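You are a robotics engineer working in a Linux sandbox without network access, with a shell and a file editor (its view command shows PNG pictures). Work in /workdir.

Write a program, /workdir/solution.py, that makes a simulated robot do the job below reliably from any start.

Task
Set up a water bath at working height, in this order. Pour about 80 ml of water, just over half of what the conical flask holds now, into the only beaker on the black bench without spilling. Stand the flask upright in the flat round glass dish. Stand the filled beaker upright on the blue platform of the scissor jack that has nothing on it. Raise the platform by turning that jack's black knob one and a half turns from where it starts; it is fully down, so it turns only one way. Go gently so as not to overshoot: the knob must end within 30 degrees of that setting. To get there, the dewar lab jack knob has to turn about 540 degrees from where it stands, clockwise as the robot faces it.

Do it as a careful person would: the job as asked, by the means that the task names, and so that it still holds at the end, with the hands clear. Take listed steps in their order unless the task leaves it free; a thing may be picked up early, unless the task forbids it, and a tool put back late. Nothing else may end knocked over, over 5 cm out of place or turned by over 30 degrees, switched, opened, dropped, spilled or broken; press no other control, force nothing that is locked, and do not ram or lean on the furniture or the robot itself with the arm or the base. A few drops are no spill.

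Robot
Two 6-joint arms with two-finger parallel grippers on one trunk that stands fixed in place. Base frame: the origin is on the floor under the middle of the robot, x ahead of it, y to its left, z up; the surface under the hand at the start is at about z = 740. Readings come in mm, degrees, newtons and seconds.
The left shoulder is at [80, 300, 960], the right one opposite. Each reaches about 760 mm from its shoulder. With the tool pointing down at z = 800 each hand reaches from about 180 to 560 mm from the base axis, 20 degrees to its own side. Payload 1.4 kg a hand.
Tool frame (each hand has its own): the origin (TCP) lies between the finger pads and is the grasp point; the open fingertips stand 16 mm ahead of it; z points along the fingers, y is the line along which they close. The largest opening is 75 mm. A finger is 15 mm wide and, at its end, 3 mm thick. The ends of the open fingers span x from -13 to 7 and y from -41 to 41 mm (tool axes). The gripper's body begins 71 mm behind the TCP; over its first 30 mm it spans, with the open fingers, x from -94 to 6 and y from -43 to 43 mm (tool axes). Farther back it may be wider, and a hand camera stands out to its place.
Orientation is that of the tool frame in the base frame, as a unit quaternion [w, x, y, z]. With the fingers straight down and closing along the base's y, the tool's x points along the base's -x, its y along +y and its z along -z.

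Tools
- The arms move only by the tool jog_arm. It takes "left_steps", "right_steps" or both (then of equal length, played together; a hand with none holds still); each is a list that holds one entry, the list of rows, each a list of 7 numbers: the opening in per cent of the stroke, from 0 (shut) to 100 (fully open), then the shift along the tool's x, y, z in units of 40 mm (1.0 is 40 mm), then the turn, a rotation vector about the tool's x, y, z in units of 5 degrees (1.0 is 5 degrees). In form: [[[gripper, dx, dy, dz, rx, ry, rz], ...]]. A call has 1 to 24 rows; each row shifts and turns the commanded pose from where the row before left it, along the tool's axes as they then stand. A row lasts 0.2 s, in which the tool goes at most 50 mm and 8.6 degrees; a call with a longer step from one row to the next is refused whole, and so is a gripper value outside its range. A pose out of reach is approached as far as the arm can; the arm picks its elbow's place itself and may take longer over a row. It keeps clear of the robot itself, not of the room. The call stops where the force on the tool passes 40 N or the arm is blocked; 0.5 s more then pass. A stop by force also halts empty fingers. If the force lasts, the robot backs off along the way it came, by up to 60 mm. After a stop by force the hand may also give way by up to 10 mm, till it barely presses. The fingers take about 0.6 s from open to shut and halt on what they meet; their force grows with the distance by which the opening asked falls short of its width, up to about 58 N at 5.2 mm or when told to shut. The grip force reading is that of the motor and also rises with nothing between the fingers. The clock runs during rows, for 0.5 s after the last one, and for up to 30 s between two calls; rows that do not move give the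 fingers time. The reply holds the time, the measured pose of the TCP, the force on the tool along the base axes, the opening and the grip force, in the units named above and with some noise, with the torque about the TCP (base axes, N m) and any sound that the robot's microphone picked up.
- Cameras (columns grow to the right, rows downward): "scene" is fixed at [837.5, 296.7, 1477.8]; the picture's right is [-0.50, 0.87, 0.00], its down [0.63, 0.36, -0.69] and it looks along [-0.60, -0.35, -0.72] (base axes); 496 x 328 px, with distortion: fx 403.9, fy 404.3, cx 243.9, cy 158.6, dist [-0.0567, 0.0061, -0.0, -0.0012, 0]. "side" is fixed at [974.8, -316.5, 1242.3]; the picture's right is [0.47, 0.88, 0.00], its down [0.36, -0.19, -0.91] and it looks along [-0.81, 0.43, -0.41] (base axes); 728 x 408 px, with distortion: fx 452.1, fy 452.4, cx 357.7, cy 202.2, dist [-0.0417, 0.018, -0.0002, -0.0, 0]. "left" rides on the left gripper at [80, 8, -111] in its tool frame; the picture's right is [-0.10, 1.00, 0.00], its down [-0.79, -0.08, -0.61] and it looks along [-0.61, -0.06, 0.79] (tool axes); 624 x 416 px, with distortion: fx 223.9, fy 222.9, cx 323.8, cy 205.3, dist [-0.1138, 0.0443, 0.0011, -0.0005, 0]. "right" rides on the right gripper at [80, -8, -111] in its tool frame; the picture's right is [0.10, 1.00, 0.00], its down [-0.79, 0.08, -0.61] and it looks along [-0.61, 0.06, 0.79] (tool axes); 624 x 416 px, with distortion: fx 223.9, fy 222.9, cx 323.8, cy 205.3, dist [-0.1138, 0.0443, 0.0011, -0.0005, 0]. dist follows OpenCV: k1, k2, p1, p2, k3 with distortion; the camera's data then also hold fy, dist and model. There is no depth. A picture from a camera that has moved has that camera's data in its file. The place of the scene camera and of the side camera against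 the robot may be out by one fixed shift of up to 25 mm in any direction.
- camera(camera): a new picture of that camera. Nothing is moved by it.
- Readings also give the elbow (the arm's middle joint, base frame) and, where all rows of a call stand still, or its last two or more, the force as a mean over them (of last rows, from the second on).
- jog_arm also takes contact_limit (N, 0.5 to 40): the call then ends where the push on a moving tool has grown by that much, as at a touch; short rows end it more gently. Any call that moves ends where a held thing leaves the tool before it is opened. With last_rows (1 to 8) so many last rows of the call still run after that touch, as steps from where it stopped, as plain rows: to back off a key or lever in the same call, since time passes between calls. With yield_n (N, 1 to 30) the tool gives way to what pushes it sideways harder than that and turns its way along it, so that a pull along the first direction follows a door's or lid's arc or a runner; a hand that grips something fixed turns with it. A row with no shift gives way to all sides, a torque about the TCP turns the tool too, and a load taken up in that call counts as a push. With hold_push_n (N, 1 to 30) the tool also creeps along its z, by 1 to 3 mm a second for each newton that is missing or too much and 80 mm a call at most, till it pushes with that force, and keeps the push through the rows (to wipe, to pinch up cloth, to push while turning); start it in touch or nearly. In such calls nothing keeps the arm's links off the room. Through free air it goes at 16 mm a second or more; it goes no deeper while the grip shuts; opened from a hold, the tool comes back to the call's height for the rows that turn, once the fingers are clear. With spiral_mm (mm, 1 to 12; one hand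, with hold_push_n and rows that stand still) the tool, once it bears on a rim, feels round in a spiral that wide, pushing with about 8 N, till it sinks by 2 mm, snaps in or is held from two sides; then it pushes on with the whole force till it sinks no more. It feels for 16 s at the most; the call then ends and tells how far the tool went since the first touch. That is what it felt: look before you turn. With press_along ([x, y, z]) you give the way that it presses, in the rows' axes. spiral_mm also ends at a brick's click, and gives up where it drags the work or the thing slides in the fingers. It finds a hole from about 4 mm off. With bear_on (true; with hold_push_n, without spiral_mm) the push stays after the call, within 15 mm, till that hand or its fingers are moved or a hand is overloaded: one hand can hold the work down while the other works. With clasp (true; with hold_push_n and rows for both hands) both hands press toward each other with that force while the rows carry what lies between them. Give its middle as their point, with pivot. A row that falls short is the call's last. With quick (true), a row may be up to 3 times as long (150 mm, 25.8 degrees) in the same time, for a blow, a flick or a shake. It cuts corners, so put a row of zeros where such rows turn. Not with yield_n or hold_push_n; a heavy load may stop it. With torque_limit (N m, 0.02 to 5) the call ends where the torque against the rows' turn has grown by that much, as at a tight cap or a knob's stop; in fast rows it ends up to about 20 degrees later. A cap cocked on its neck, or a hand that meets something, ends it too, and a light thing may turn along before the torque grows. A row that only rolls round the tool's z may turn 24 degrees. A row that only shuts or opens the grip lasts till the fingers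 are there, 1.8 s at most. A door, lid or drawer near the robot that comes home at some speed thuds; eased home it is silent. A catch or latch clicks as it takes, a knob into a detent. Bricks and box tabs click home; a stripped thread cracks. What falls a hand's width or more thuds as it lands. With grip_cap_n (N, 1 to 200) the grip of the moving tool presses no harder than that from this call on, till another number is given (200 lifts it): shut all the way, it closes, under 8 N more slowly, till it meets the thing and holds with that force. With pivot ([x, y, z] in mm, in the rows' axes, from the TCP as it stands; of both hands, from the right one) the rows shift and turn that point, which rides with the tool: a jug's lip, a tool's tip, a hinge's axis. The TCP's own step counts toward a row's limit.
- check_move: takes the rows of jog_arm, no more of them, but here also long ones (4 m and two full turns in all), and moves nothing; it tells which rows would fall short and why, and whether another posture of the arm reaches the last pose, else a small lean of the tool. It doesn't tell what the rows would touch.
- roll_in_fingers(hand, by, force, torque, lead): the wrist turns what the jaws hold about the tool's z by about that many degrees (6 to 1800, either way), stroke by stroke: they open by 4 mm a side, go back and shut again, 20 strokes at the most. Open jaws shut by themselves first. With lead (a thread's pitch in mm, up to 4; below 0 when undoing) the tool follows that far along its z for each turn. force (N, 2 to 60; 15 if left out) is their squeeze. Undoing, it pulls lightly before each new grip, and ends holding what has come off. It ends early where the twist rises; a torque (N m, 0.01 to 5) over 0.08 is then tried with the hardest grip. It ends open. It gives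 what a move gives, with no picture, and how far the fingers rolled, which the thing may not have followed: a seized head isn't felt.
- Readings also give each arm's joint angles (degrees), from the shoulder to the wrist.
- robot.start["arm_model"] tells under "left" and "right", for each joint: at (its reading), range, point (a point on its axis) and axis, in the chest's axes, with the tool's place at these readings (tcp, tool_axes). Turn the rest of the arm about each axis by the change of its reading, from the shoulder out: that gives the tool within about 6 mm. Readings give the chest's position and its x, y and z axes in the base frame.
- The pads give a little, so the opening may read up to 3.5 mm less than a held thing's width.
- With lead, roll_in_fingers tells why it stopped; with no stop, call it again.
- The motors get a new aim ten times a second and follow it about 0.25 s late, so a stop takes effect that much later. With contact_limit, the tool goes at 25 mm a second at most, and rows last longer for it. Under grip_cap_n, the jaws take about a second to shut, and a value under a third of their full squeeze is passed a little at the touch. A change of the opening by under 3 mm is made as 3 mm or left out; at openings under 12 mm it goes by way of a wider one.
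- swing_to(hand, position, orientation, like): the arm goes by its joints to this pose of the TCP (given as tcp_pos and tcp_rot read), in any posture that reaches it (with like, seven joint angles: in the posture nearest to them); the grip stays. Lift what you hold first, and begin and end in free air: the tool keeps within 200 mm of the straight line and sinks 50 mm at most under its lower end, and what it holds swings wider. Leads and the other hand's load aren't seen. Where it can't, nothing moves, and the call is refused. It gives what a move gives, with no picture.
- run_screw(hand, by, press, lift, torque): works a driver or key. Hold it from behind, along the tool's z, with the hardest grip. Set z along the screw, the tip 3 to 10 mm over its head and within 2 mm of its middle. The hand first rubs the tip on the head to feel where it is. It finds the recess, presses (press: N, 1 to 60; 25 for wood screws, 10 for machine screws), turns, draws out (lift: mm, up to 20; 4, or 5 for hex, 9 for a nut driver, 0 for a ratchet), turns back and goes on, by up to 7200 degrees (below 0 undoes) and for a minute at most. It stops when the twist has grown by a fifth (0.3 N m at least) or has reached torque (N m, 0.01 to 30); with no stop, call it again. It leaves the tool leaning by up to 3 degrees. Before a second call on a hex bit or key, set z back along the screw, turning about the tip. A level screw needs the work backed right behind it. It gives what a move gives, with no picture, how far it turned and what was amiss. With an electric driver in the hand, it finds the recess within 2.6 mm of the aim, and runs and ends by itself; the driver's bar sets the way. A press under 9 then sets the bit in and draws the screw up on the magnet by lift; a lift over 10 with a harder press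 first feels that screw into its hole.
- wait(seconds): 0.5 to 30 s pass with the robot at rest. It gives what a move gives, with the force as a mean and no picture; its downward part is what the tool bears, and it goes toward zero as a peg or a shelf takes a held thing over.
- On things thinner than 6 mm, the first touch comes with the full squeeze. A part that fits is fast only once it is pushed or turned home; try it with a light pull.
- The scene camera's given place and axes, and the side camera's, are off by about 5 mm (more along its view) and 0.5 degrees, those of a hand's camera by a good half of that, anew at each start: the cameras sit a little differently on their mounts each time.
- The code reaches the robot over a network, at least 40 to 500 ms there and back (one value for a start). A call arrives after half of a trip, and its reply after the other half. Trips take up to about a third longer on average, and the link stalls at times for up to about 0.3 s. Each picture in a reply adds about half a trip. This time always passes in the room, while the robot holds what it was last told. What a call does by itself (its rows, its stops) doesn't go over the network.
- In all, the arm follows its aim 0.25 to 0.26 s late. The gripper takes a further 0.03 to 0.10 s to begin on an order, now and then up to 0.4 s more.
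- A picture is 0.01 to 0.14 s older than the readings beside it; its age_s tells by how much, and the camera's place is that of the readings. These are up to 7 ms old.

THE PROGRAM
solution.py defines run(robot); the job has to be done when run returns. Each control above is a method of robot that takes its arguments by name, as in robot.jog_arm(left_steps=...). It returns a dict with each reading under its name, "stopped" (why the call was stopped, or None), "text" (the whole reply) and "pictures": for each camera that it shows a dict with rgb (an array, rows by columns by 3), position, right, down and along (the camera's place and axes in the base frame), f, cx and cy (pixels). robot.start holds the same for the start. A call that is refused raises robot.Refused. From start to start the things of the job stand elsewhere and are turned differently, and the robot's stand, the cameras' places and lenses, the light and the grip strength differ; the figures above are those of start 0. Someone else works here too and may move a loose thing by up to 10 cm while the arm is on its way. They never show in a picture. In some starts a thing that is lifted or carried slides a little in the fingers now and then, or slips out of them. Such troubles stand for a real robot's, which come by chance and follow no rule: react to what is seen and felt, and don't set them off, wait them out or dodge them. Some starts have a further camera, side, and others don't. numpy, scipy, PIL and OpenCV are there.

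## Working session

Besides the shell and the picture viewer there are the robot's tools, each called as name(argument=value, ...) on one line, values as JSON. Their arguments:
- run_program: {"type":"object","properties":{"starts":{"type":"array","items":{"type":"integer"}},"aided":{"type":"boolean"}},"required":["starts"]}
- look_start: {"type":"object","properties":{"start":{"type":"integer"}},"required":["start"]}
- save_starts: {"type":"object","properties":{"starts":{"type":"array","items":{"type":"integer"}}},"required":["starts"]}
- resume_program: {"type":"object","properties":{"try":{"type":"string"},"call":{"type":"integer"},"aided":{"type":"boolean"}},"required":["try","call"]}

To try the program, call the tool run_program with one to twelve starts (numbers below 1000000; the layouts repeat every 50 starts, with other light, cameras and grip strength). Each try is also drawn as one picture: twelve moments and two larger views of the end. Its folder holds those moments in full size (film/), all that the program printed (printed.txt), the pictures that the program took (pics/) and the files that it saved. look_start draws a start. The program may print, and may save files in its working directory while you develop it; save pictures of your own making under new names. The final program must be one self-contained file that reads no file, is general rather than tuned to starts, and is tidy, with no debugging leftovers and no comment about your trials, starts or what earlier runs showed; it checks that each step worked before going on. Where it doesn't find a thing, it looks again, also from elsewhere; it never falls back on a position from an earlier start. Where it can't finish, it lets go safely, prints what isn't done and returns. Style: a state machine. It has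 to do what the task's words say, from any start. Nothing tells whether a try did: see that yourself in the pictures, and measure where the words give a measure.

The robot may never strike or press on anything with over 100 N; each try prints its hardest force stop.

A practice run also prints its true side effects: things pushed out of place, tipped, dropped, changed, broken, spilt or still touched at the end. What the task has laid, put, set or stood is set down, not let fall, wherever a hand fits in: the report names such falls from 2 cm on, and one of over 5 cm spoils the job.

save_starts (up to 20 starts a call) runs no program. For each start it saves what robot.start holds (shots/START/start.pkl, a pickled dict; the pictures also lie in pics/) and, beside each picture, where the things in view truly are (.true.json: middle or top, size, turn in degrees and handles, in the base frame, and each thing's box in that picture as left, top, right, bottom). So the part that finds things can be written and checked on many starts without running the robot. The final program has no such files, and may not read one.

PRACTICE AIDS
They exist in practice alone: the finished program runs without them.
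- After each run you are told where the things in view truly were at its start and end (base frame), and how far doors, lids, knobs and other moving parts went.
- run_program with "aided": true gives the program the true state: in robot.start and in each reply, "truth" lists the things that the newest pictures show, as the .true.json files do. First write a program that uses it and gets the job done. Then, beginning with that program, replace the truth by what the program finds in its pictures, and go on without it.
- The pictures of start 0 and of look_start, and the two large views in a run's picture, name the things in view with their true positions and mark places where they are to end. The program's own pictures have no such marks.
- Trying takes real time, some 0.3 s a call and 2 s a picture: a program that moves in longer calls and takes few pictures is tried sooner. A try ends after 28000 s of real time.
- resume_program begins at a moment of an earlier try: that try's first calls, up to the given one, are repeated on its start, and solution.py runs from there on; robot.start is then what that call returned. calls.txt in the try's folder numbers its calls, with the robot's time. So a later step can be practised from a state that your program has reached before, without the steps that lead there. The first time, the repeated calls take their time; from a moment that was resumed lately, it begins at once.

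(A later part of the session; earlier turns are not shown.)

```bash
cd /workdir && cat src/p1_geom.py src/p3_glass.py src/p4_knob.py src/p5_arm.py
```

```text
"""Sets up a water bath: pours 80 ml into the beaker, stands the flask in the dish and the beaker on the jack,
and raises the jack by one and a half turns of its knob.

Both arms are first calibrated against the edges of the jack's platform, and all else is found with the hand cameras.
Lengths are in mm and angles in degrees; a pose is a pair of a position and a matrix of axes, in the base frame.
"""

import copy
import itertools

import cv2
import numpy as np
from scipy import ndimage
from scipy.optimize import least_squares
from scipy.spatial.transform import Rotation

DEG = np.pi / 180
UP = np.array([0.0, 0.0, 1.0])
BENCH = 740.0


# ---------------------------------------------------------------- geometry

def unit(v):
    v = np.asarray(v, float)
    return v / np.linalg.norm(v, axis=-1, keepdims=True)


def turn(vector):
    """Rotation matrix of a rotation vector in degrees."""
    return cv2.Rodrigues(np.asarray(vector, float) * DEG)[0]


def turn_of(matrix):
    """Rotation vector, in degrees, of a rotation matrix."""
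    return Rotation.from_matrix(matrix).as_rotvec() / DEG


def rot_x(a):
    c, s = np.cos(a * DEG), np.sin(a * DEG)
    return np.array([[1, 0, 0], [0, c, -s], [0, s, c]])


def rot_y(a):
    c, s = np.cos(a * DEG), np.sin(a * DEG)
    return np.array([[c, 0, s], [0, 1, 0], [-s, 0, c]])


def rot_z(a):
    c, s = np.cos(a * DEG), np.sin(a * DEG)
    return np.array([[c, -s, 0], [s, c, 0], [0, 0, 1]])


def heading(a):
    return np.array([np.cos(a * DEG), np.sin(a * DEG), 0.0])


def azimuth(v):
    return np.arctan2(v[1], v[0]) / DEG


def wrap(a, period=360.0):
    return (a + period / 2) % period - period / 2


def at_height(p, z):
    return np.array([p[0], p[1], z], float)


def apart(a, b):
    return np.linalg.norm((a - b)[:2])


def tool_axes(az, dip, roll=0.0):
    """Tool whose fingers head to `az`, `dip` degrees below level, with the camera beneath at roll 0."""
    return rot_z(az) @ rot_y(90 + dip) @ rot_z(roll)


def compose(a, b):
    return a[0] + a[1] @ b[0], a[1] @ b[1]


def invert(a):
    return -a[1].T @ a[0], a[1].T


def moved(pose, shift):
    return pose[0] + shift, pose[1]


def balls_at(balls, pose):
    return np.c_[balls[:, :3] @ pose[1].T + pose[0], balls[:, 3]]


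def between(a, b, step, angle):
    """Poses from a (left out) to b on a straight line, at most `step` mm and `angle` degrees apart."""
    w = turn_of(a[1].T @ b[1])
    n = int(max(1, np.ceil(np.linalg.norm(b[0] - a[0]) / step), np.ceil(np.linalg.norm(w) / angle)))
    return [(a[0] + (b[0] - a[0]) * k / n, a[1] @ turn(w * k / n)) for k in range(1, n + 1)]


def smooth(stations, step, angle):
    """Poses along a chain of straight lines, evenly paced but easing in and out."""
    lengths = [max(np.linalg.norm(b[0] - a[0]) / step, np.linalg.norm(turn_of(a[1].T @ b[1])) / angle, 1e-6)
               for a, b in zip(stations, stations[1:])]
    gone = np.r_[0, np.cumsum(lengths)]
    n = int(np.ceil(gone[-1])) + 3
    pace = np.cumsum(np.minimum(np.minimum(np.arange(1, n + 1), np.arange(n, 0, -1)), 4))
    poses = []
    for t in np.interp(pace / pace[-1] * gone[-1], gone, np.arange(len(gone))):
        i = min(int(t), len(lengths) - 1)
        (p, R), (p1, R1) = stations[i:i + 2]
        poses.append((p + (p1 - p) * (t - i), R @ turn(turn_of(R.T @ R1) * (t - i))))
    return poses


# ---------------------------------------------------------------- the arms' kinematics

SIDE = {"left": 1, "right": -1}
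JOINT_LOW = np.array([-148.0, -88, 2, -88, 2, -118])
JOINT_HIGH = np.array([173.0, 118, 175, 88, 178, 118])
UPPER_ARM, FOREARM, WRIST_LINK = 264.0, np.array([-60.0, 0, 245]), 74.0
STRETCHED_ELBOW = np.arctan2(-FOREARM[0], FOREARM[2]) / DEG
WRIST_TO_TCP = np.array([44.0, 0, 166.3])
CAMERA_PLACE = {h: np.array([80.0, 8 * s, -111]) for h, s in SIDE.items()}
CAMERA_AXES = {h: unit([[-0.098 * s, 0.995, 0], [-0.787, -0.077 * s, -0.612], [-0.609, -0.06 * s, 0.791]]).T
               for h, s in SIDE.items()}


def arm_root(hand):
    return np.array([60.0, 300 * SIDE[hand], 960])


def chain(hand, q):
    """Shoulder, elbow, the two wrist points and the TCP, and the tool's axes."""
    m = -SIDE[hand]
    R = rot_z(m * q[0])
    points = [arm_root(hand) + 20 * R[:, 0]]
    for angle, link in zip(q[1:4], (UPPER_ARM * UP, FOREARM, WRIST_LINK * UP)):
        R = R @ rot_y(angle)
        points.append(points[-1] + R @ link)
    R = R @ rot_x(m * (q[4] - 90)) @ rot_z(m * q[5])
    return np.array(points + [points[-1] + R @ WRIST_TO_TCP]), R


def forward(hand, q):
    points, R = chain(hand, q)
    return points[-1], R


def inverse(hand, pose):
    """Joint angles (elbow up) for a pose, whatever their limits; the stretched arm just beyond its reach, then None."""
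    p, R = pose
    m = -SIDE[hand]
    w = p - R @ WRIST_TO_TCP - arm_root(hand)
    base = azimuth(w)
    M = rot_z(-base) @ R
    yaw, pitch = -np.arcsin(np.clip(M[1, 2], -1, 1)), np.arctan2(M[0, 2], M[2, 2])
    roll = azimuth(((rot_y(pitch / DEG) @ rot_x(yaw / DEG)).T @ M)[:, 0])
    r = np.hypot(w[0], w[1]) - 20 - WRIST_LINK * np.sin(pitch)
    z = w[2] - WRIST_LINK * np.cos(pitch)
    fore = np.linalg.norm(FOREARM)
    cosine = (r * r + z * z - UPPER_ARM ** 2 - fore ** 2) / (2 * UPPER_ARM * fore)
    if not -1 < cosine < 1.12:
        return None
    bend = np.arccos(min(cosine, 0.99))
    shoulder = np.arctan2(r, z) - np.arctan2(fore * np.sin(bend), UPPER_ARM + fore * cosine)
    elbow = bend + STRETCHED_ELBOW * DEG
    return np.array([m * base, shoulder / DEG, elbow / DEG, wrap((pitch - shoulder - elbow) / DEG),
                     90 + m * yaw / DEG, m * roll])


def joint_margin(q):
    """Degrees left to the nearest joint limit, or mm to the end of the arm's reach."""
    if q is None:
        return -90.0
    return min((q - JOINT_LOW).min(), (JOINT_HIGH - q).min(), ((q[2] - STRETCHED_ELBOW) / 7.1) ** 2 - 1.3)


# ---------------------------------------------------------------- glassware

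class Glass:
    """A round glass thing.

    `foot`, if any, is the ring (radius, height) whose near half stands out bright against the bench, `rings` are seen
    all round, `walls` are the straight runs (r0, z0, r1, z1) of its outline, and `posts` (radius, top) enclose it.
    """

    def __init__(self, name, foot, rings, walls, posts, threshold):
        self.name, self.foot, self.walls, self.posts, self.threshold = name, foot, walls, posts, threshold
        self.radius, self.height = max(posts)[0], posts[-1][1]
        near_half = [(*foot, a) for a in np.linspace(-75, 75, 24)] if foot else []
        self.on_foot = np.s_[:, :len(near_half)]
        self.arcs = np.array(near_half + [(r, z, a + 9 * i) for i, (r, z) in enumerate(rings)
                                          for a in np.linspace(0, 360, int(0.8 * r), endpoint=False)]).T
        self.wall = np.array([(r0 + (r1 - r0) * t, z0 + (z1 - z0) * t, (r1 - r0) / (z1 - z0), side)
                              for r0, z0, r1, z1 in walls for t in np.linspace(0, 1, int((z1 - z0) / 7))
                              for side in (1, -1)]).reshape(-1, 4).T

    def outline(self, eyes):
        """Points and directions of its visible lines, foot first, in its own axes, for each of these eye points."""
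        facing = np.arctan2(eyes[:, 1:2], eyes[:, :1])
        r, z, a = self.arcs
        a = facing + a * DEG
        arcs = np.stack([r * np.cos(a), r * np.sin(a), z + 0 * a, -np.sin(a), np.cos(a), 0 * a], -1)
        r, z, slope, side = self.wall
        a = facing + side * np.arccos(np.clip((r + slope * (eyes[:, 2:] - z)) / np.hypot(eyes[:, :1], eyes[:, 1:2]), -1, 1))
        walls = np.stack([r * np.cos(a), r * np.sin(a), z + 0 * a, slope * np.cos(a), slope * np.sin(a), 1 + 0 * a], -1)
        lines = np.concatenate([arcs, walls], 1)
        return lines[..., :3], lines[..., 3:]

    def hide_in(self, view, pose):
        """Masks the thing in a picture, so that it is not taken for another."""
        place, axes = pose
        view.hide(view.project(self.outline((view.p - place)[None] @ axes)[0][0] @ axes.T + place))

    def balls(self):
        """Balls (x, y, z, radius) that cover it, in its own axes."""
        return np.array([(*((r - 12) * heading(a) + z * UP), 12) for (r, _), z in zip(self.posts, (12, 42, 78, 132))
                         for a in range(0, 360, 45)])

    def match(self, views, places, blur, axes=np.eye(3)):
        """How well the pictures show the thing with its foot at each of these places: about 0 (not at all) to 1."""
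        total, count = np.zeros(len(places)), np.zeros(len(places))
        for view in views:
            points, tangents = self.outline((view.p - places) @ axes)
            points = points @ axes.T + places[:, None]
            uv = view.project(points)
            along = view.project(points + tangents @ axes.T) - uv
            along = np.exp(1j * np.arctan2(along[..., 1], along[..., 0]))
            lines, steps = view.grain(blur)
            fit = (sample(lines, uv) / along ** 2).real
            fit[self.on_foot] += (1j * sample(steps, uv[self.on_foot]) / along[self.on_foot]).real
            shown = view.shows(uv)
            total += (fit * shown).sum(1)
            count += shown.sum(1)
        return total / np.maximum(count, 0.75 * points.shape[1] * np.sqrt(len(views)))

    def refine(self, views, place, axes=np.eye(3)):
        for half, cell in ((4.0, 1.0), (1.0, 0.25)):
            places = plan_grid(place, half, cell, place[2]).reshape(-1, 3)
            score = self.match(views, places, 0.8, axes)
            place = places[score.argmax()]
        return place, float(score.max())

    def search(self, views, places, axes=np.eye(3)):
        """The best of these places for the thing, refined: (place, match)."""
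        score = np.concatenate([self.match(views, part, 1.6, axes) for part in np.array_split(places, len(places) // 2000 + 1)])
        found = []
        for _ in range(3):
            peak = places[score.argmax()]
            found.append(self.refine(views, peak, axes))
            score[np.linalg.norm(places - peak, axis=1) < 9] = -1
        return max(found, key=lambda f: f[1])

    def fit_lean(self, views, place):
        """How the thing stands near a place: (match, its foot, its lean as a rotation vector)."""
        best = (0.0, place, np.zeros(3))
        for half, cell, steepest, step, blur in ((15.0, 3.0, 15, 3, 1.6), (3.0, 1.0, 2, 1, 0.8)):
            places, fits = plan_grid(best[1], half, cell, place[2]).reshape(-1, 3), []
            for lean in plan_grid(best[2], steepest, step, 0).reshape(-1, 3):
                score = self.match(views, places, blur, turn(lean))
                fits.append((float(score.max()), places[score.argmax()], lean))
            best = max(fits, key=lambda fit: fit[0])
        return best


FLASK = Glass("flask", (41.3, 4.3), ((17, 145),), ((41.2, 6, 20.5, 86), (15.7, 106, 16.2, 139)),
              ((42, 30), (35, 60), (28, 100), (19, 146)), 0.8)
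BEAKER = Glass("beaker", (33.8, 3.8), ((34.6, 95.8),), ((33.9, 8, 34.1, 90),), ((35, 30), (35, 60), (38, 96)), 0.62)
DISH = Glass("dish", (43.2, 3), ((43, 2.5), (43.2, 15)), (), ((45, 15),), 0.56)
HELD_FLASK = Glass("flask", FLASK.foot, ((17.3, 144.5), (17.3, 145.5), (17.3, 146.5)), FLASK.walls, FLASK.posts, 0.8)
MOUTH = Glass("flask", None, ((17, 145),) * 3, (), FLASK.posts, 0.4)


def fit_in_hand(thing, view, tool, grasp, pivots, slides, asides, blur):
    """The best match for a held thing, among these turns about the pads and shifts up its axis and aside: (match, grasp)."""
    shifted = grasp[0] + np.array([slide * grasp[1][:, 2] + (0, aside, 0) for slide in slides for aside in asides])
    fits = []
    for pivot in pivots:
        places, axes = shifted @ rot_y(pivot).T, rot_y(pivot) @ grasp[1]
        score = thing.match([view], tool[0] + places @ tool[1].T, blur, tool[1] @ axes)
        fits.append((float(score.max()), (places[score.argmax()], axes)))
    return max(fits, key=lambda fit: fit[0])


class LevelGauge:
    """Reads the beaker's content from the far edge of the water's surface, against pictures taken before the pour.

    Where the water has risen the far wall looks lighter than it did; drops above it show only as thin streaks.
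    """

    HEIGHTS = np.arange(-3, 62, 0.25)
    INNER_RADIUS = 33.3
    ML_PER_MM = np.pi * INNER_RADIUS ** 2 / 1000

    def __init__(self, views, place, held):
        self.place, self.held, self.floor = place, held, 3.5
        self.before = np.mean([self.wall(view) for view in views], axis=0)
        if not held:
            fading = -np.median(ndimage.gaussian_filter1d(self.before, 4, axis=0, order=1), axis=1)
            self.floor = self.HEIGHTS[np.where((self.HEIGHTS > 0) & (self.HEIGHTS < 6), fading, -np.inf).argmax()]

    def wall(self, view):
        """The far wall's brightness by height and direction."""
        around = np.array([heading(azimuth(self.place - view.p) + a) for a in np.linspace(-55, 55, 45)])
        uv = view.project(self.place + self.INNER_RADIUS * around + self.HEIGHTS[:, None, None] * UP)
        return sample(view.rgb.astype(np.float32).mean(2) + 2, uv)

    def millilitres(self, view):
        wall = self.wall(view)
        exposure = np.percentile((wall / self.before)[self.HEIGHTS > 42], 40)
        lighter = ndimage.gaussian_filter1d(np.percentile(wall / exposure - self.before, 40, axis=1), 2)
        above = self.HEIGHTS > self.floor + self.held / self.ML_PER_MM + 1.5
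        plateau = lighter[above & (self.HEIGHTS < 42)].max(initial=0)
        if plateau < 0.13 * np.median(self.before):
            return self.held
        wet = np.minimum(lighter / plateau, 0.8) - 0.4
        return self.ML_PER_MM * (self.HEIGHTS[above][np.cumsum(wet[above]).argmax()] - self.floor)


# ---------------------------------------------------------------- the knob

KNOB_X, KNOB_Z, KNOB_RISE = -125.5, BENCH + 28, 6.7 / 540
KNOB_FACE, LOBES = -133.0, 7


def lobe_phase(view, jack, height):
    """Fits the dark star of the knob's face: (a lobe's angle clockwise from straight up, match from 0 to 1)."""
    cell, half = 0.5, 36.0
    face = plan_grid((0, 0), half, cell, 0)
    right, up = face[..., 0], face[..., 1]
    grey = sample(view.layer("grey"), view.project(jack.to_base(np.stack([KNOB_FACE + 0 * up, -right, height + up], -1))))
    radius, angle = np.hypot(right, up), np.arctan2(right, up)
    dark = np.percentile(grey[radius < 20], 40)
    light = np.clip((grey - dark) / (0.25 * dark), 0, 1).astype(np.float32)
    inner, best = slice(12, -12), (0.0, -1.0)
    for phase in np.arange(0, 360 / LOBES, 1.0):
        beyond = (radius - 22 - 2 * np.cos(LOBES * (angle - phase * DEG)))[inner, inner]
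        edge = (beyond * np.exp(-(beyond / 3) ** 2)).astype(np.float32)
        edge = np.maximum(edge, 0) / edge[edge > 0].sum() - np.minimum(edge, 0) / edge[edge < 0].sum()
        match = float(cv2.matchTemplate(light, edge, cv2.TM_CCORR).max())
        if match > best[1]:
            best = (phase, match)
    return best


# ---------------------------------------------------------------- moving an arm

class Trouble(Exception):
    """A step did not work."""


class Arm:
    """Moves one hand to true poses, allowing for the calibration and for the lag and sag of its soft joints."""

    STIFFNESS = np.array([80.0, 80, 80, 10, 10, 10])

    def __init__(self, robot, hand, calibration):
        self.robot, self.hand, self.calibration = robot, hand, calibration
        self.opening = 100.0
        self.sag, self.direction = np.zeros(6), np.zeros(6)
        self.thing, self.grasp, self.taken_from, self.mass, self.held_width = None, None, None, 0.0, 0.0
        self.read(robot.start)
        self.command, self.target, self.in_step = self.reading, self.q, False

    def read(self, reply):
        w, x, y, z = reply[self.hand + "_tcp_rot"]
        self.reading = (np.array(reply[self.hand + "_tcp_pos"], float), Rotation.from_quat([x, y, z, w]).as_matrix())
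        self.q = np.delete(np.array(reply[self.hand + "_joint angles"], float), 2)
        self.width = float(reply[self.hand + "_grip_width"])

    @property
    def pose(self):
        """Where the tool truly is."""
        p0, R0 = forward(self.hand, self.q)
        p, R = self.calibration.true_pose(self.hand, self.q)
        return p + R @ R0.T @ (self.reading[0] - p0), R @ R0.T @ self.reading[1]

    @property
    def load_pose(self):
        """Where the held thing truly is."""
        return compose(self.pose, self.grasp)

    @property
    def load_balls(self):
        return None if self.thing is None else balls_at(self.thing.balls(), self.grasp)

    @property
    def aim(self):
        """The true pose that the tool was last sent to."""
        return self.calibration.true_pose(self.hand, self.target)

    def joints(self, pose):
        q = self.calibration.joints_for(self.hand, pose)
        if joint_margin(q) < -6:
            raise Trouble("a pose is out of the %s arm's reach" % self.hand)
        return np.clip(q, JOINT_LOW + 1, JOINT_HIGH - 1)

    def lag(self, q):
        """Degrees by which friction holds each joint back; the shoulder's grows with the reach."""
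        reach = np.hypot(*(forward(self.hand, q)[0] - arm_root(self.hand))[:2])
        return np.array([0.18, max(0.2, (reach - 90) / 480), 0.42, 0.27, 0.25, 0.27])

    def droop(self, q):
        """Degrees by which the load pulls each joint off its command."""
        if not self.mass:
            return np.zeros(6)
        centre = (self.grasp[0] + 45 * self.grasp[1][:, 2], np.eye(3))
        heights = np.array([compose(forward(self.hand, q + d), centre)[0][2] for d in np.vstack([np.zeros(6), np.eye(6)])])
        return -9.81e-3 * self.mass * (heights[1:] - heights[0]) / DEG ** 2 / self.STIFFNESS

    def _command_for(self, q):
        moving = abs(q - self.target) > 0.04
        self.direction = np.where(moving, np.sign(q - self.target), self.direction)
        self.target = q
        command = q + self.sag + self.lag(q) * self.direction - self.droop(q)
        return forward(self.hand, np.clip(command, JOINT_LOW + 0.3, JOINT_HIGH - 0.3))

    def _send(self, commands):
        """Plays commanded poses as rows, rounded as the robot rounds them. Returns why it stopped, or None."""
        rows = []
        for command in commands:
            for pose in between(self.command, command, 48, 8.4):
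                shift, axes = compose(invert(self.command), pose)
                shift, twist = shift.round(1), turn_of(axes).round(2)
                rows.append([self.opening, *(shift / 40), *(twist / 5)])
                self.command = compose(self.command, (shift, turn(twist)))
        for k in range(0, len(rows), 24):
            steps = [[[float(x) for x in row] for row in rows[k:k + 24]]]
            reply = self.robot.jog_arm(**{self.hand + "_steps": steps})
            self.read(reply)
            stop = reply["stopped"] or ("out of reach" if "hand out of reach" in reply["text"] else None)
            if stop:
                self.command, self.target, self.direction = self.reading, self.q, np.zeros(6)
                self.in_step = False
                return stop
        return None

    def regain_step(self):
        """At first and after a stop the commanded pose is known only roughly; an absolute move makes it exact."""
        if self.in_step:
            return
        x, y, z, w = Rotation.from_matrix(self.command[1]).as_quat()
        try:
            reply = self.robot.swing_to(hand=self.hand, position=self.command[0].tolist(), orientation=[w, x, y, z],
                                        like=np.insert(self.q, 2, 0).tolist())
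        except self.robot.Refused:
            return
        self.read(reply)
        self.in_step = not reply["stopped"]

    def lead(self, poses):
        """One row for each true pose."""
        stop = self.follow_joints([self.joints(pose) for pose in poses])
        if stop:
            raise Trouble("the %s arm was stopped: %s" % (self.hand, stop))

    def follow_joints(self, path):
        return self._send([self._command_for(q) for q in path])

    def move(self, pose, step=20.0, angle=5.0):
        """Straight line to a true pose."""
        self.lead(smooth([self.aim, pose], step, angle))

    def rest(self):
        self._send([self.command] * 2)

    def bear(self, mass):
        """Takes up a weight (kg), or hands it over to what the thing stands on, without moving the tool."""
        commands, sag = [], self.sag
        for share, self.mass in zip(np.linspace(1, 0, 6), np.linspace(self.mass, mass, 6)):
            self.sag, self.direction = sag * share, self.direction * share
            commands.append(self._command_for(self.target))
        self._send(commands[1:])

    def relax(self):
        """Stops pressing and bearing: commands the pose that the tool has."""
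        self.sag, self.direction, self.mass = np.zeros(6), np.zeros(6), 0.0
        self.target = self.joints(self.pose)
        self._send(between(self.command, self._command_for(self.target), 3, 1))

    def grip(self, width):
        self.opening = float(np.clip(width / 0.75, 0, 100))
        self.rest()

    def settle(self, tolerance=2.0, tries=2):
        """Works the joints through their friction until the tool is at its aim, within so many mm and degrees."""
        pose = self.aim
        goal = self.joints(pose)
        for _ in range(tries):
            p, R = self.pose
            if np.linalg.norm(p - pose[0]) + np.linalg.norm(turn_of(R.T @ pose[1])) < tolerance:
                return
            miss = goal - self.joints(self.pose)
            wanted = abs(miss) > 0.06
            self.sag = self.sag + wanted * (miss - (goal - self.target))
            self.direction = np.where(wanted, np.sign(miss), self.direction)
            self.target = np.where(wanted, goal, self.target)
            self._send([self._command_for(self.target)] * 2)

    def glance(self):
        """A picture from the hand's camera, placed by the calibration as it stands."""
        view = View(self.hand, self.robot.camera(camera=self.hand)["pictures"][self.hand])
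        view.joints = self.q
        view.hide_hand(self.width)
        self.calibration.place(view)
        return view

    def look(self, spread=0.3):
        """A picture taken at rest; where it shows the jack, it also improves the calibration."""
        self.rest()
        view = self.glance()
        self.calibration.add(view, spread)
        return view
```

```bash
cd /workdir && cat src/p6_plan.py src/p7_rig.py
```

```text
# ---------------------------------------------------------------- what the arms must keep clear of

SHOULDER_PLATE = ((-100, -450, 795), (168, 450, 853))
BENCH_EDGE = -238.0
FAR_FROM_TIPS = np.r_[3:5, 8:28]  # among the balls that cover an arm


def look_pose(hand, point, az, elevation, distance, above=22.0, roll=0.0):
    """Tool pose whose camera looks toward `az` and down at a point that lies `above` degrees up the picture."""
    sight = rot_z(az) @ rot_y(90 + elevation)
    R = sight @ rot_z(90 + roll) @ rot_x(-above) @ CAMERA_AXES[hand].T
    return point - distance * sight[:, 2] - R @ CAMERA_PLACE[hand], R


def arm_balls(arm, q, opening=75.0):
    """Balls (x, y, z, radius) that cover the arm at these joint readings; the first ten are the fingers."""
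    points, R = arm.calibration.true_chain(arm.hand, q)
    g = opening / 2
    tool = np.array([(x, s * (g + y), z, r) for s in (1, -1) for x, y, z, r in (
        (-3, 2, 8, 9), (-10, 7, -20, 15), (-15, 13, -55, 20), (-50, 13, -60, 17), (-82, 13, -64, 12))]
        + [(x, y, -84, 24) for x in (-22, -66) for y in (-24, 24)]
        + [(-44, 0, z, 35) for z in (-115, -145, -175)]
        + [(88, 0, -121, 24), (50, 0, -125, 11), (20, 0, -125, 11)], float)
    upward = unit(points[3] - points[2])
    outward = np.cross(upward, rot_z(-SIDE[arm.hand] * q[0])[:, 1])
    links = [(*(points[3] + 55 * outward), 42), (*points[2], 45), (*points[1], 50)]
    links += [(*(points[1] + (points[2] - points[1]) * t), 38) for t in (0.25, 0.5, 0.75)]
    links += [(*(points[0] + (points[1] - points[0]) * t), 40) for t in (0.4, 0.7)]
    return np.vstack([balls_at(tool, (points[-1], R)), links])


def box_gap(points, low, high):
    d = np.maximum(np.asarray(low) - points, points - np.asarray(high))
    return np.linalg.norm(np.maximum(d, 0), axis=1) + np.minimum(d.max(1), 0)


def post_gap(points, place, radius, top):
    d = np.c_[np.linalg.norm(points[:, :2] - place[:2], axis=1) - radius, points[:, 2] - top]
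    return np.linalg.norm(np.maximum(d, 0), axis=1) + np.minimum(d.max(1), 0)


class Room:
    """Free space: above the bench, off the robot, the jack, the glassware and the clutter round the work area."""

    def __init__(self, jack, posts=(), other_arm=None, ceiling_of_unknown=None):
        self.jack, self.posts, self.other_arm, self.unknown = jack, list(posts), other_arm, ceiling_of_unknown

    def hides(self, eye, point):
        """Whether the robot's body, or a tall thing that stands elsewhere, is in the way of a look at a point."""
        share = np.linspace(0, 1, 15)
        line = eye + (point - eye) * share[:, None]
        tall = [post for post in self.posts if apart(post[0], point) > 75 and post[2] > point[2] + 50]
        return (np.min([box_gap(line, *SHOULDER_PLATE)] + [post_gap(line, *post) for post in tall], axis=0) < 42 * share).any()

    def gaps(self, balls, bench=True):
        p, own = balls[:, :3], self.jack.to_own(balls[:, :3])
        gaps = [p[:, 2] - BENCH * bench,
                box_gap(p, *SHOULDER_PLATE),
                post_gap(p, np.array([-40.0, 0]), 40, 2000),
                box_gap(own, (*-PLATE_HALF, 0), (*PLATE_HALF, PLATE_TOP)),
                box_gap(own, (-128, -28, 0), (0, 28, PLATE_TOP)),
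                box_gap(own, (120, 120, 0), (900, 900, 905)), box_gap(own, (25, 325, 0), (900, 900, 840)),
                box_gap(own, (115, -900, 0), (900, -280, 935)), box_gap(own, (0, -900, 0), (900, -325, 785)),
                box_gap(own, (-120, -900, 0), (900, -570, 960))]
        gaps += [post_gap(p, *post) for post in self.posts]
        if self.unknown is not None:
            gaps.append(box_gap(own, (-250, -900, 0), (900, 900, self.unknown)))
        gaps = np.min(gaps, axis=0) - balls[:, 3]
        return gaps if self.other_arm is None else np.minimum(gaps, self.arm_gaps(balls))

    def arm_gaps(self, balls):
        apart = np.linalg.norm(balls[:, None, :3] - self.other_arm[None, :, :3], axis=2) - self.other_arm[:, 3]
        return apart.min(1) - balls[:, 3] - 15

    def clearance(self, arm, q, opening=75.0, load=None):
        """Least gap, in mm, between the room and the arm with the balls that it carries (tool axes)."""
        balls = arm_balls(arm, q, opening)
        carried = balls[:0] if load is None else balls_at(load, arm.calibration.true_pose(arm.hand, q))
        outer = np.vstack([balls[:22], carried])
        return min(self.gaps(np.vstack([balls, carried])).min(),
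                   (post_gap(outer[:, :3], arm_root(arm.hand), 62, 1010) - outer[:, 3]).min())


def joint_line(hand, a, b, step=30.0, angle=7.0):
    """Joint angles from a (left out) to b, in steps that move the tool by about `step` mm and `angle` degrees."""
    poses = [forward(hand, a + (b - a) * t) for t in np.linspace(0, 1, 5)]
    need = max(max(np.linalg.norm(v[0] - u[0]) / step, np.linalg.norm(turn_of(u[1].T @ v[1])) / angle)
               for u, v in zip(poses, poses[1:]))
    n = max(1, int(np.ceil(4 * need)))
    return [a + (b - a) * k / n for k in range(1, n + 1)]


def find_route(arm, goal, room, wanted=15.0):
    """A path of joint angles for the empty hand: direct, or by way of raised postures. None if all are blocked."""
    hand, start = arm.hand, arm.target

    def raised(q, up, back=0.0):
        p, R = forward(hand, q)
        for share in (1.0, 0.7, 0.4):
            for lean in (0, 10, 20, 35):
                higher = inverse(hand, (p + share * (up * UP - back * R[:, 2]),
                                        turn(-lean * rot_z(-SIDE[hand] * q[0])[:, 1]) @ R))
                if joint_margin(higher) > 0:
                    return higher
        return q

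    at_start, at_goal = (room.clearance(arm, q, arm.width) - 2 for q in (start, goal))
    tucked = np.array([(start[0] + goal[0]) / 2, 0, 80, 60, 90, (start[5] + goal[5]) / 2])
    ways = [[]] + [via for way in ((45, 30), (60, 0), (110, 60), (130, 0), (220, 0)) for via in (
        [raised(start, *way)], [raised(goal, *way)], [raised(start, *way), raised(goal, *way)])]
    ways += [[raised(start, *way), *middle, raised(goal, *way)] for way in ((110, 60), (130, 0))
             for middle in ([tucked], [np.r_[start[0], tucked[1:]], np.r_[goal[0], tucked[1:]]])]
    best = (None, -6.0)
    for via in ways:
        stations = [start, *via, goal]
        path = [q for a, b in zip(stations, stations[1:]) for q in joint_line(hand, a, b)]
        gone = np.cumsum([np.linalg.norm(forward(hand, a)[0] - forward(hand, b)[0]) for a, b in zip([start] + path, path)])
        needed = np.minimum(wanted, np.minimum(at_start + gone / 8, max(at_goal, 0) + (gone[-1] - gone) / 8))
        spare = min(room.clearance(arm, q, arm.width) - gap for q, gap in zip(path, needed))
        if spare > best[1]:
            best = (path, spare)
        if spare >= 0:
            break
    return best[0]


# ---------------------------------------------------------------- both arms in the room

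PARKED = np.array([-8.0, 0, 85, 60, 90, 0])
SURVEY_VIEWS = (((-70, 230, -30, 58, 330), (-150, 320, 0, 62, 290), (-70, 230, 25, 55, 330)),
                ((20, 220, 0, 55, 280), (-170, 120, 0, 60, 280), (-120, 420, 0, 62, 280)))
OTHER = {"left": "right", "right": "left"}
JACK_VIEWS = ((0, 52, 320), (-45, 58, 290), (35, 50, 335), (-20, 65, 300), (15, 45, 360))


class Rig:
    """The two arms, what is known of the bench, and the moves and looks that the steps are made of."""

    def __init__(self, robot):
        self.robot = robot
        self.calibration = Calibration()
        self.arms = {hand: Arm(robot, hand, self.calibration) for hand in SIDE}
        self.places, self.leans = {}, {}
        self.rough_jack, self.ceiling = None, 925.0

    @property
    def jack(self):
        return self.calibration.jack or self.rough_jack

    def axes_of(self, thing):
        return turn(self.leans.get(thing, np.zeros(3)))

    def room(self, hand, without=(), other=None):
        """What this hand must keep clear of; `other` stands in for the other arm's joint angles."""
        neighbour = self.arms[OTHER[hand]]
        posts = [(place, radius, place[2] + top) for thing, place in self.places.items() if thing not in without
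                 for radius, top in thing.posts]
        if other is None or neighbour.thing is not None:
            other = neighbour.q
        balls = arm_balls(neighbour, other, neighbour.width)
        if neighbour.thing is not None:
            balls = np.vstack([balls, balls_at(neighbour.thing.balls(), neighbour.load_pose)])
        return Room(self.jack, posts, balls, self.ceiling)

    def go(self, hand, pose):
        """Takes an empty hand to a pose by a free way; the other arm makes room if it must."""
        arm = self.arms[hand]
        q = arm.joints(pose)
        if self.room(hand).arm_gaps(arm_balls(arm, q)).min() < 15:
            self.park(OTHER[hand])
        path = find_route(arm, q, self.room(hand))
        if path is None and self.park(OTHER[hand]):
            path = find_route(arm, q, self.room(hand))
        if path is None:
            raise Trouble("the %s arm has no free way" % hand)
        arm.sag = np.zeros(6)
        if arm.follow_joints(path):
            raise Trouble("the %s arm was stopped on its way" % hand)

    def park(self, hand):
        """Draws an empty arm back out of the way. Returns whether it moved."""
        arm = self.arms[hand]
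        if arm.thing is not None or abs(arm.target - PARKED).max() < 1:
            return False
        path = find_route(arm, PARKED, self.room(hand))
        if path is None:
            return False
        arm.sag = np.zeros(6)
        arm.follow_joints(path)
        arm.regain_step()
        return True

    def viewpoint(self, hand, point, az, elevation, distance, above=22.0, room=None):
        """The free pose nearest to the wanted one from which the hand's camera sees a point, or None."""
        room = room or self.room(hand, other=PARKED)
        options = sorted(itertools.product((0, -10, 10, -20, 20, -35, 35, -50, 50), (0, -6, 6, -13, 13, 20),
                                           (0, -20, 20, -40, 40), (0, 40)),
                         key=lambda o: abs(o[0]) + 2 * abs(o[1]) + abs(o[2]) / 4 + o[3] / 2)
        for more_az, more_elevation, roll, more_distance in options:
            pose = look_pose(hand, point, az + more_az, elevation + more_elevation, distance + more_distance, above, roll)
            q = self.calibration.joints_for(hand, pose)
            eye = pose[0] + pose[1] @ CAMERA_PLACE[hand]
            if joint_margin(q) > 5 and room.clearance(self.arms[hand], q) > 15 and not room.hides(eye, point):
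                return pose
        return None

    def look_at(self, hand, point, swing, elevation, distance, spread=0.3):
        """A picture of a point, taken `swing` degrees off the line from the shoulder, inward if positive."""
        az = azimuth(point - arm_root(hand)) + swing * SIDE[hand]
        pose = self.viewpoint(hand, point, az, elevation, distance)
        if pose is None:
            return None
        self.go(hand, pose)
        return self.arms[hand].look(spread)

    def find_jack(self):
        """Finds the jack and calibrates both arms against it."""
        for arm in self.arms.values():
            arm.grip(75)
            arm.move(moved(arm.aim, max(0.0, 960 - arm.aim[0][2]) * UP))
            arm.regain_step()
        first = [View(name, picture) for name, picture in self.robot.start["pictures"].items()]
        for view in first:
            if view.name in SIDE:
                view.hide_hand(75)
        self.rough_jack = find_platform(first, (540, 0), 300)[0]
        self.calibration.jack = None
        if not any(self.sight_jack(hand) for hand in ("right", "left")):
            raise Trouble("the empty scissor jack was not found")
        for hand in ("right", "left"):
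            self.calibrate(hand)

    def sight_jack(self, hand):
        """Looks for the platform with one hand, and tells by its sides' lengths which way the jack faces."""
        for spot in (self.rough_jack.origin, (540, 0), (540, -200), (540, 200)):
            view = self.look_at(hand, at_height(spot, PLATE_TOP), 0, 52, 320)
            jack, share = find_platform([view], spot, 260) if view else (None, 0)
            if share > 0.6:
                break
        else:
            return False
        self.rough_jack = jack
        views = [view] + [self.look_at(hand, at_height(jack.origin, PLATE_TOP), *way) for way in JACK_VIEWS[1:3]]
        trials = []
        for yaw in (jack.yaw - 90, jack.yaw, jack.yaw + 90):
            if abs(yaw) < 70:
                trial = Calibration(Jack(*jack.origin[:2], yaw))
                for view in filter(None, views):
                    trial.add(copy.deepcopy(view), 1.3 if len(trial.views) < 2 else 0.5)
                trials.append(trial)
        best = max(trials, key=Calibration.merit)
        if len(best.views) >= 2:
            vars(self.calibration).update(vars(best))
        return self.calibration.jack is not None

    def calibrate(self, hand):
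        for way in JACK_VIEWS:
            count = sum(view.name == hand for view in self.calibration.views)
            if count >= 3:
                return
            self.look_at(hand, at_height(self.jack.origin, PLATE_TOP), *way, spread=1.3 if count < 2 else 0.5)
        if sum(view.name == hand for view in self.calibration.views) < 2:
            raise Trouble("the %s camera could not be aligned with the jack" % hand)

    def free_places(self, thing, centre, half, cell, unsure=(), ruled_out=()):
        """Places on the bench round `centre` where the thing could be standing."""
        places = plan_grid(centre, half, cell, BENCH).reshape(-1, 3)
        room = Room(self.jack, [(place, other.radius, BENCH + 50) for other, place in self.places.items()
                                if other not in (thing, *unsure) and place[2] < BENCH + 20]
                    + [(place, 0, BENCH + 50) for place in ruled_out])
        gap = room.gaps(np.c_[places + 6 * UP, np.zeros(len(places))], bench=False)
        own = self.jack.to_own(places)
        return places[(gap > thing.radius - 12) & (own[:, 0] > BENCH_EDGE) & (own[:, 0] < 190) & (abs(own[:, 1]) < 520)]

    def search(self, thing, views, places):
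        """The best of these places for a thing, and its match. Taller glassware is masked, as its rings mislead."""
        poses = {other: (place, self.axes_of(other)) for other, place in self.places.items()}
        poses.update({arm.thing: arm.load_pose for arm in self.arms.values() if arm.thing is not None})
        views = [copy.copy(view) for view in views if view is not None]
        for view, other in itertools.product(views, poses):
            if other.height > thing.height:
                other.hide_in(view, poses[other])
        return thing.search(views, places.reshape(-1, 3), self.axes_of(thing))

    def spot(self, thing, view):
        """Where one picture shows the thing near its last known place, or None."""
        known = self.places[thing]
        places = self.free_places(thing, known, 125, 3.0) if known[2] == BENCH else plan_grid(known, 60, 3.0, known[2])
        place, match = self.search(thing, [view], places)
        return place if match > thing.threshold else None

    def survey(self, things, ruled_out=()):
        """Searches the work area for these things from more and more viewpoints, in the end on the platform too."""
        missing, views = list(things), {hand: [] for hand in SIDE}
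        self.ceiling = 890.0
        for ways in SURVEY_VIEWS:
            for hand in SIDE:
                for ahead, aside, *way in ways:
                    views[hand].append(self.look_at(hand, self.jack.to_base([ahead, aside * SIDE[hand], BENCH]), *way))
                self.park(hand)
            for thing in list(missing):
                areas = [(hand, self.free_places(thing, self.jack.to_base([-30, 250 * side, 0]), 300, 4.0, missing, ruled_out))
                         for hand, side in SIDE.items()]
                if ways is SURVEY_VIEWS[-1]:
                    areas += [(hand, self.jack.to_base(plan_grid((0, 0), 100, 4.0, PLATE_TOP))) for hand in SIDE]
                self.leans.pop(thing, None)
                place, match = max((self.search(thing, views[hand], places) for hand, places in areas), key=lambda found: found[1])
                if match > thing.threshold:
                    self.places[thing] = place
                    missing.remove(thing)
            if not missing:
                self.ceiling = None
                return
        raise Trouble("not found: the " + ", the ".join(thing.name for thing in missing))

    def locate(self, thing, hand):
        """Looks at a thing from close by until two looks in a row agree on where it stands."""
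        last, ruled_out = self.places.get(thing), []
        for attempt in range(3):
            if attempt or thing not in self.places:
                self.survey([thing], ruled_out)
            for swing in (0, -30, 25):
                view = self.look_at(hand, self.places[thing] + 0.3 * thing.height * UP, swing, 52, 260)
                place = view and self.spot(thing, view)
                if place is not None:
                    self.places[thing] = place
                    if last is not None and np.linalg.norm(place - last) < 7:
                        return place
                    last = place
            ruled_out.append(self.places[thing])
        raise Trouble("the %s could not be located" % thing.name)

    def margin(self, hand, poses, room, opening=75.0, load=None, enough=-90.0):
        """The least of joint margin (degrees) and clearance (mm) over these poses; stops early below `enough`."""
        least = np.inf
        for pose in poses:
            q = self.calibration.joints_for(hand, pose)
            least = min(least, joint_margin(q))
            if least > enough:
                least = min(least, room.clearance(self.arms[hand], q, opening, load))
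            if least <= enough:
                break
        return least

    def best(self, hand, options, poses_of, room, opening=75.0, load=None, plenty=25.0):
        """The first of the options with plenty of margin, else the one with the most: (option, margin)."""
        best = (None, -20.0)
        for option in options:
            margin = self.margin(hand, poses_of(option), room, opening, load, best[1])
            if margin > best[1]:
                best = (option, margin)
            if margin >= plenty:
                break
        return best

    def carry(self, hand, goal):
        """Takes the held thing to a tool pose in free air: up as far as needed, round the shoulder, and down."""
        arm, root = self.arms[hand], arm_root(hand)
        start = arm.aim

        def route(height, inward):
            ends = [(at_height(p, max(p[2], height)), R) for p, R in (start, goal)]
            bearings, radii = zip(*((azimuth(p - root), np.hypot(*(p - root)[:2])) for p, _ in ends))
            turning = [rot_z(-bearing) @ R for bearing, (_, R) in zip(bearings, ends)]
            swing, twist = wrap(bearings[1] - bearings[0]), turn_of(turning[1] @ turning[0].T)
            across = [(at_height(root + (np.interp(t, (0, 1), radii) - inward * np.sin(np.pi * t)) * heading(bearings[0] + swing * t),
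                                 np.interp(t, (0, 1), (ends[0][0][2], ends[1][0][2]))),
                       rot_z(bearings[0] + swing * t) @ turn(twist * t) @ turning[0]) for t in np.linspace(0, 1, 13)]
            return [start, *across, goal]

        def poses_of(option):
            stations = route(*option)
            return [pose for a, b in zip(stations, stations[1:]) for pose in between(a, b, 25, 8)]

        lowest = max(start[0][2], goal[0][2])
        options = [(lowest + up, inward) for up in (0, 30, 60, 100, 140) for inward in (0, 50, -50, 100, -100)]
        for enough in (6.0, 0.0):
            room = self.room(hand)
            wanted = min(15.0, self.margin(hand, (start, goal), room, arm.width, arm.load_balls) - 1)
            option, margin = self.best(hand, options, poses_of, room, arm.width, arm.load_balls, wanted)
            if margin >= min(wanted, enough) and margin > -12:
                return arm.lead(smooth(route(*option), 14, 3))
            self.park(OTHER[hand])
        raise Trouble("there is no free way for the %s" % arm.thing.name)
```

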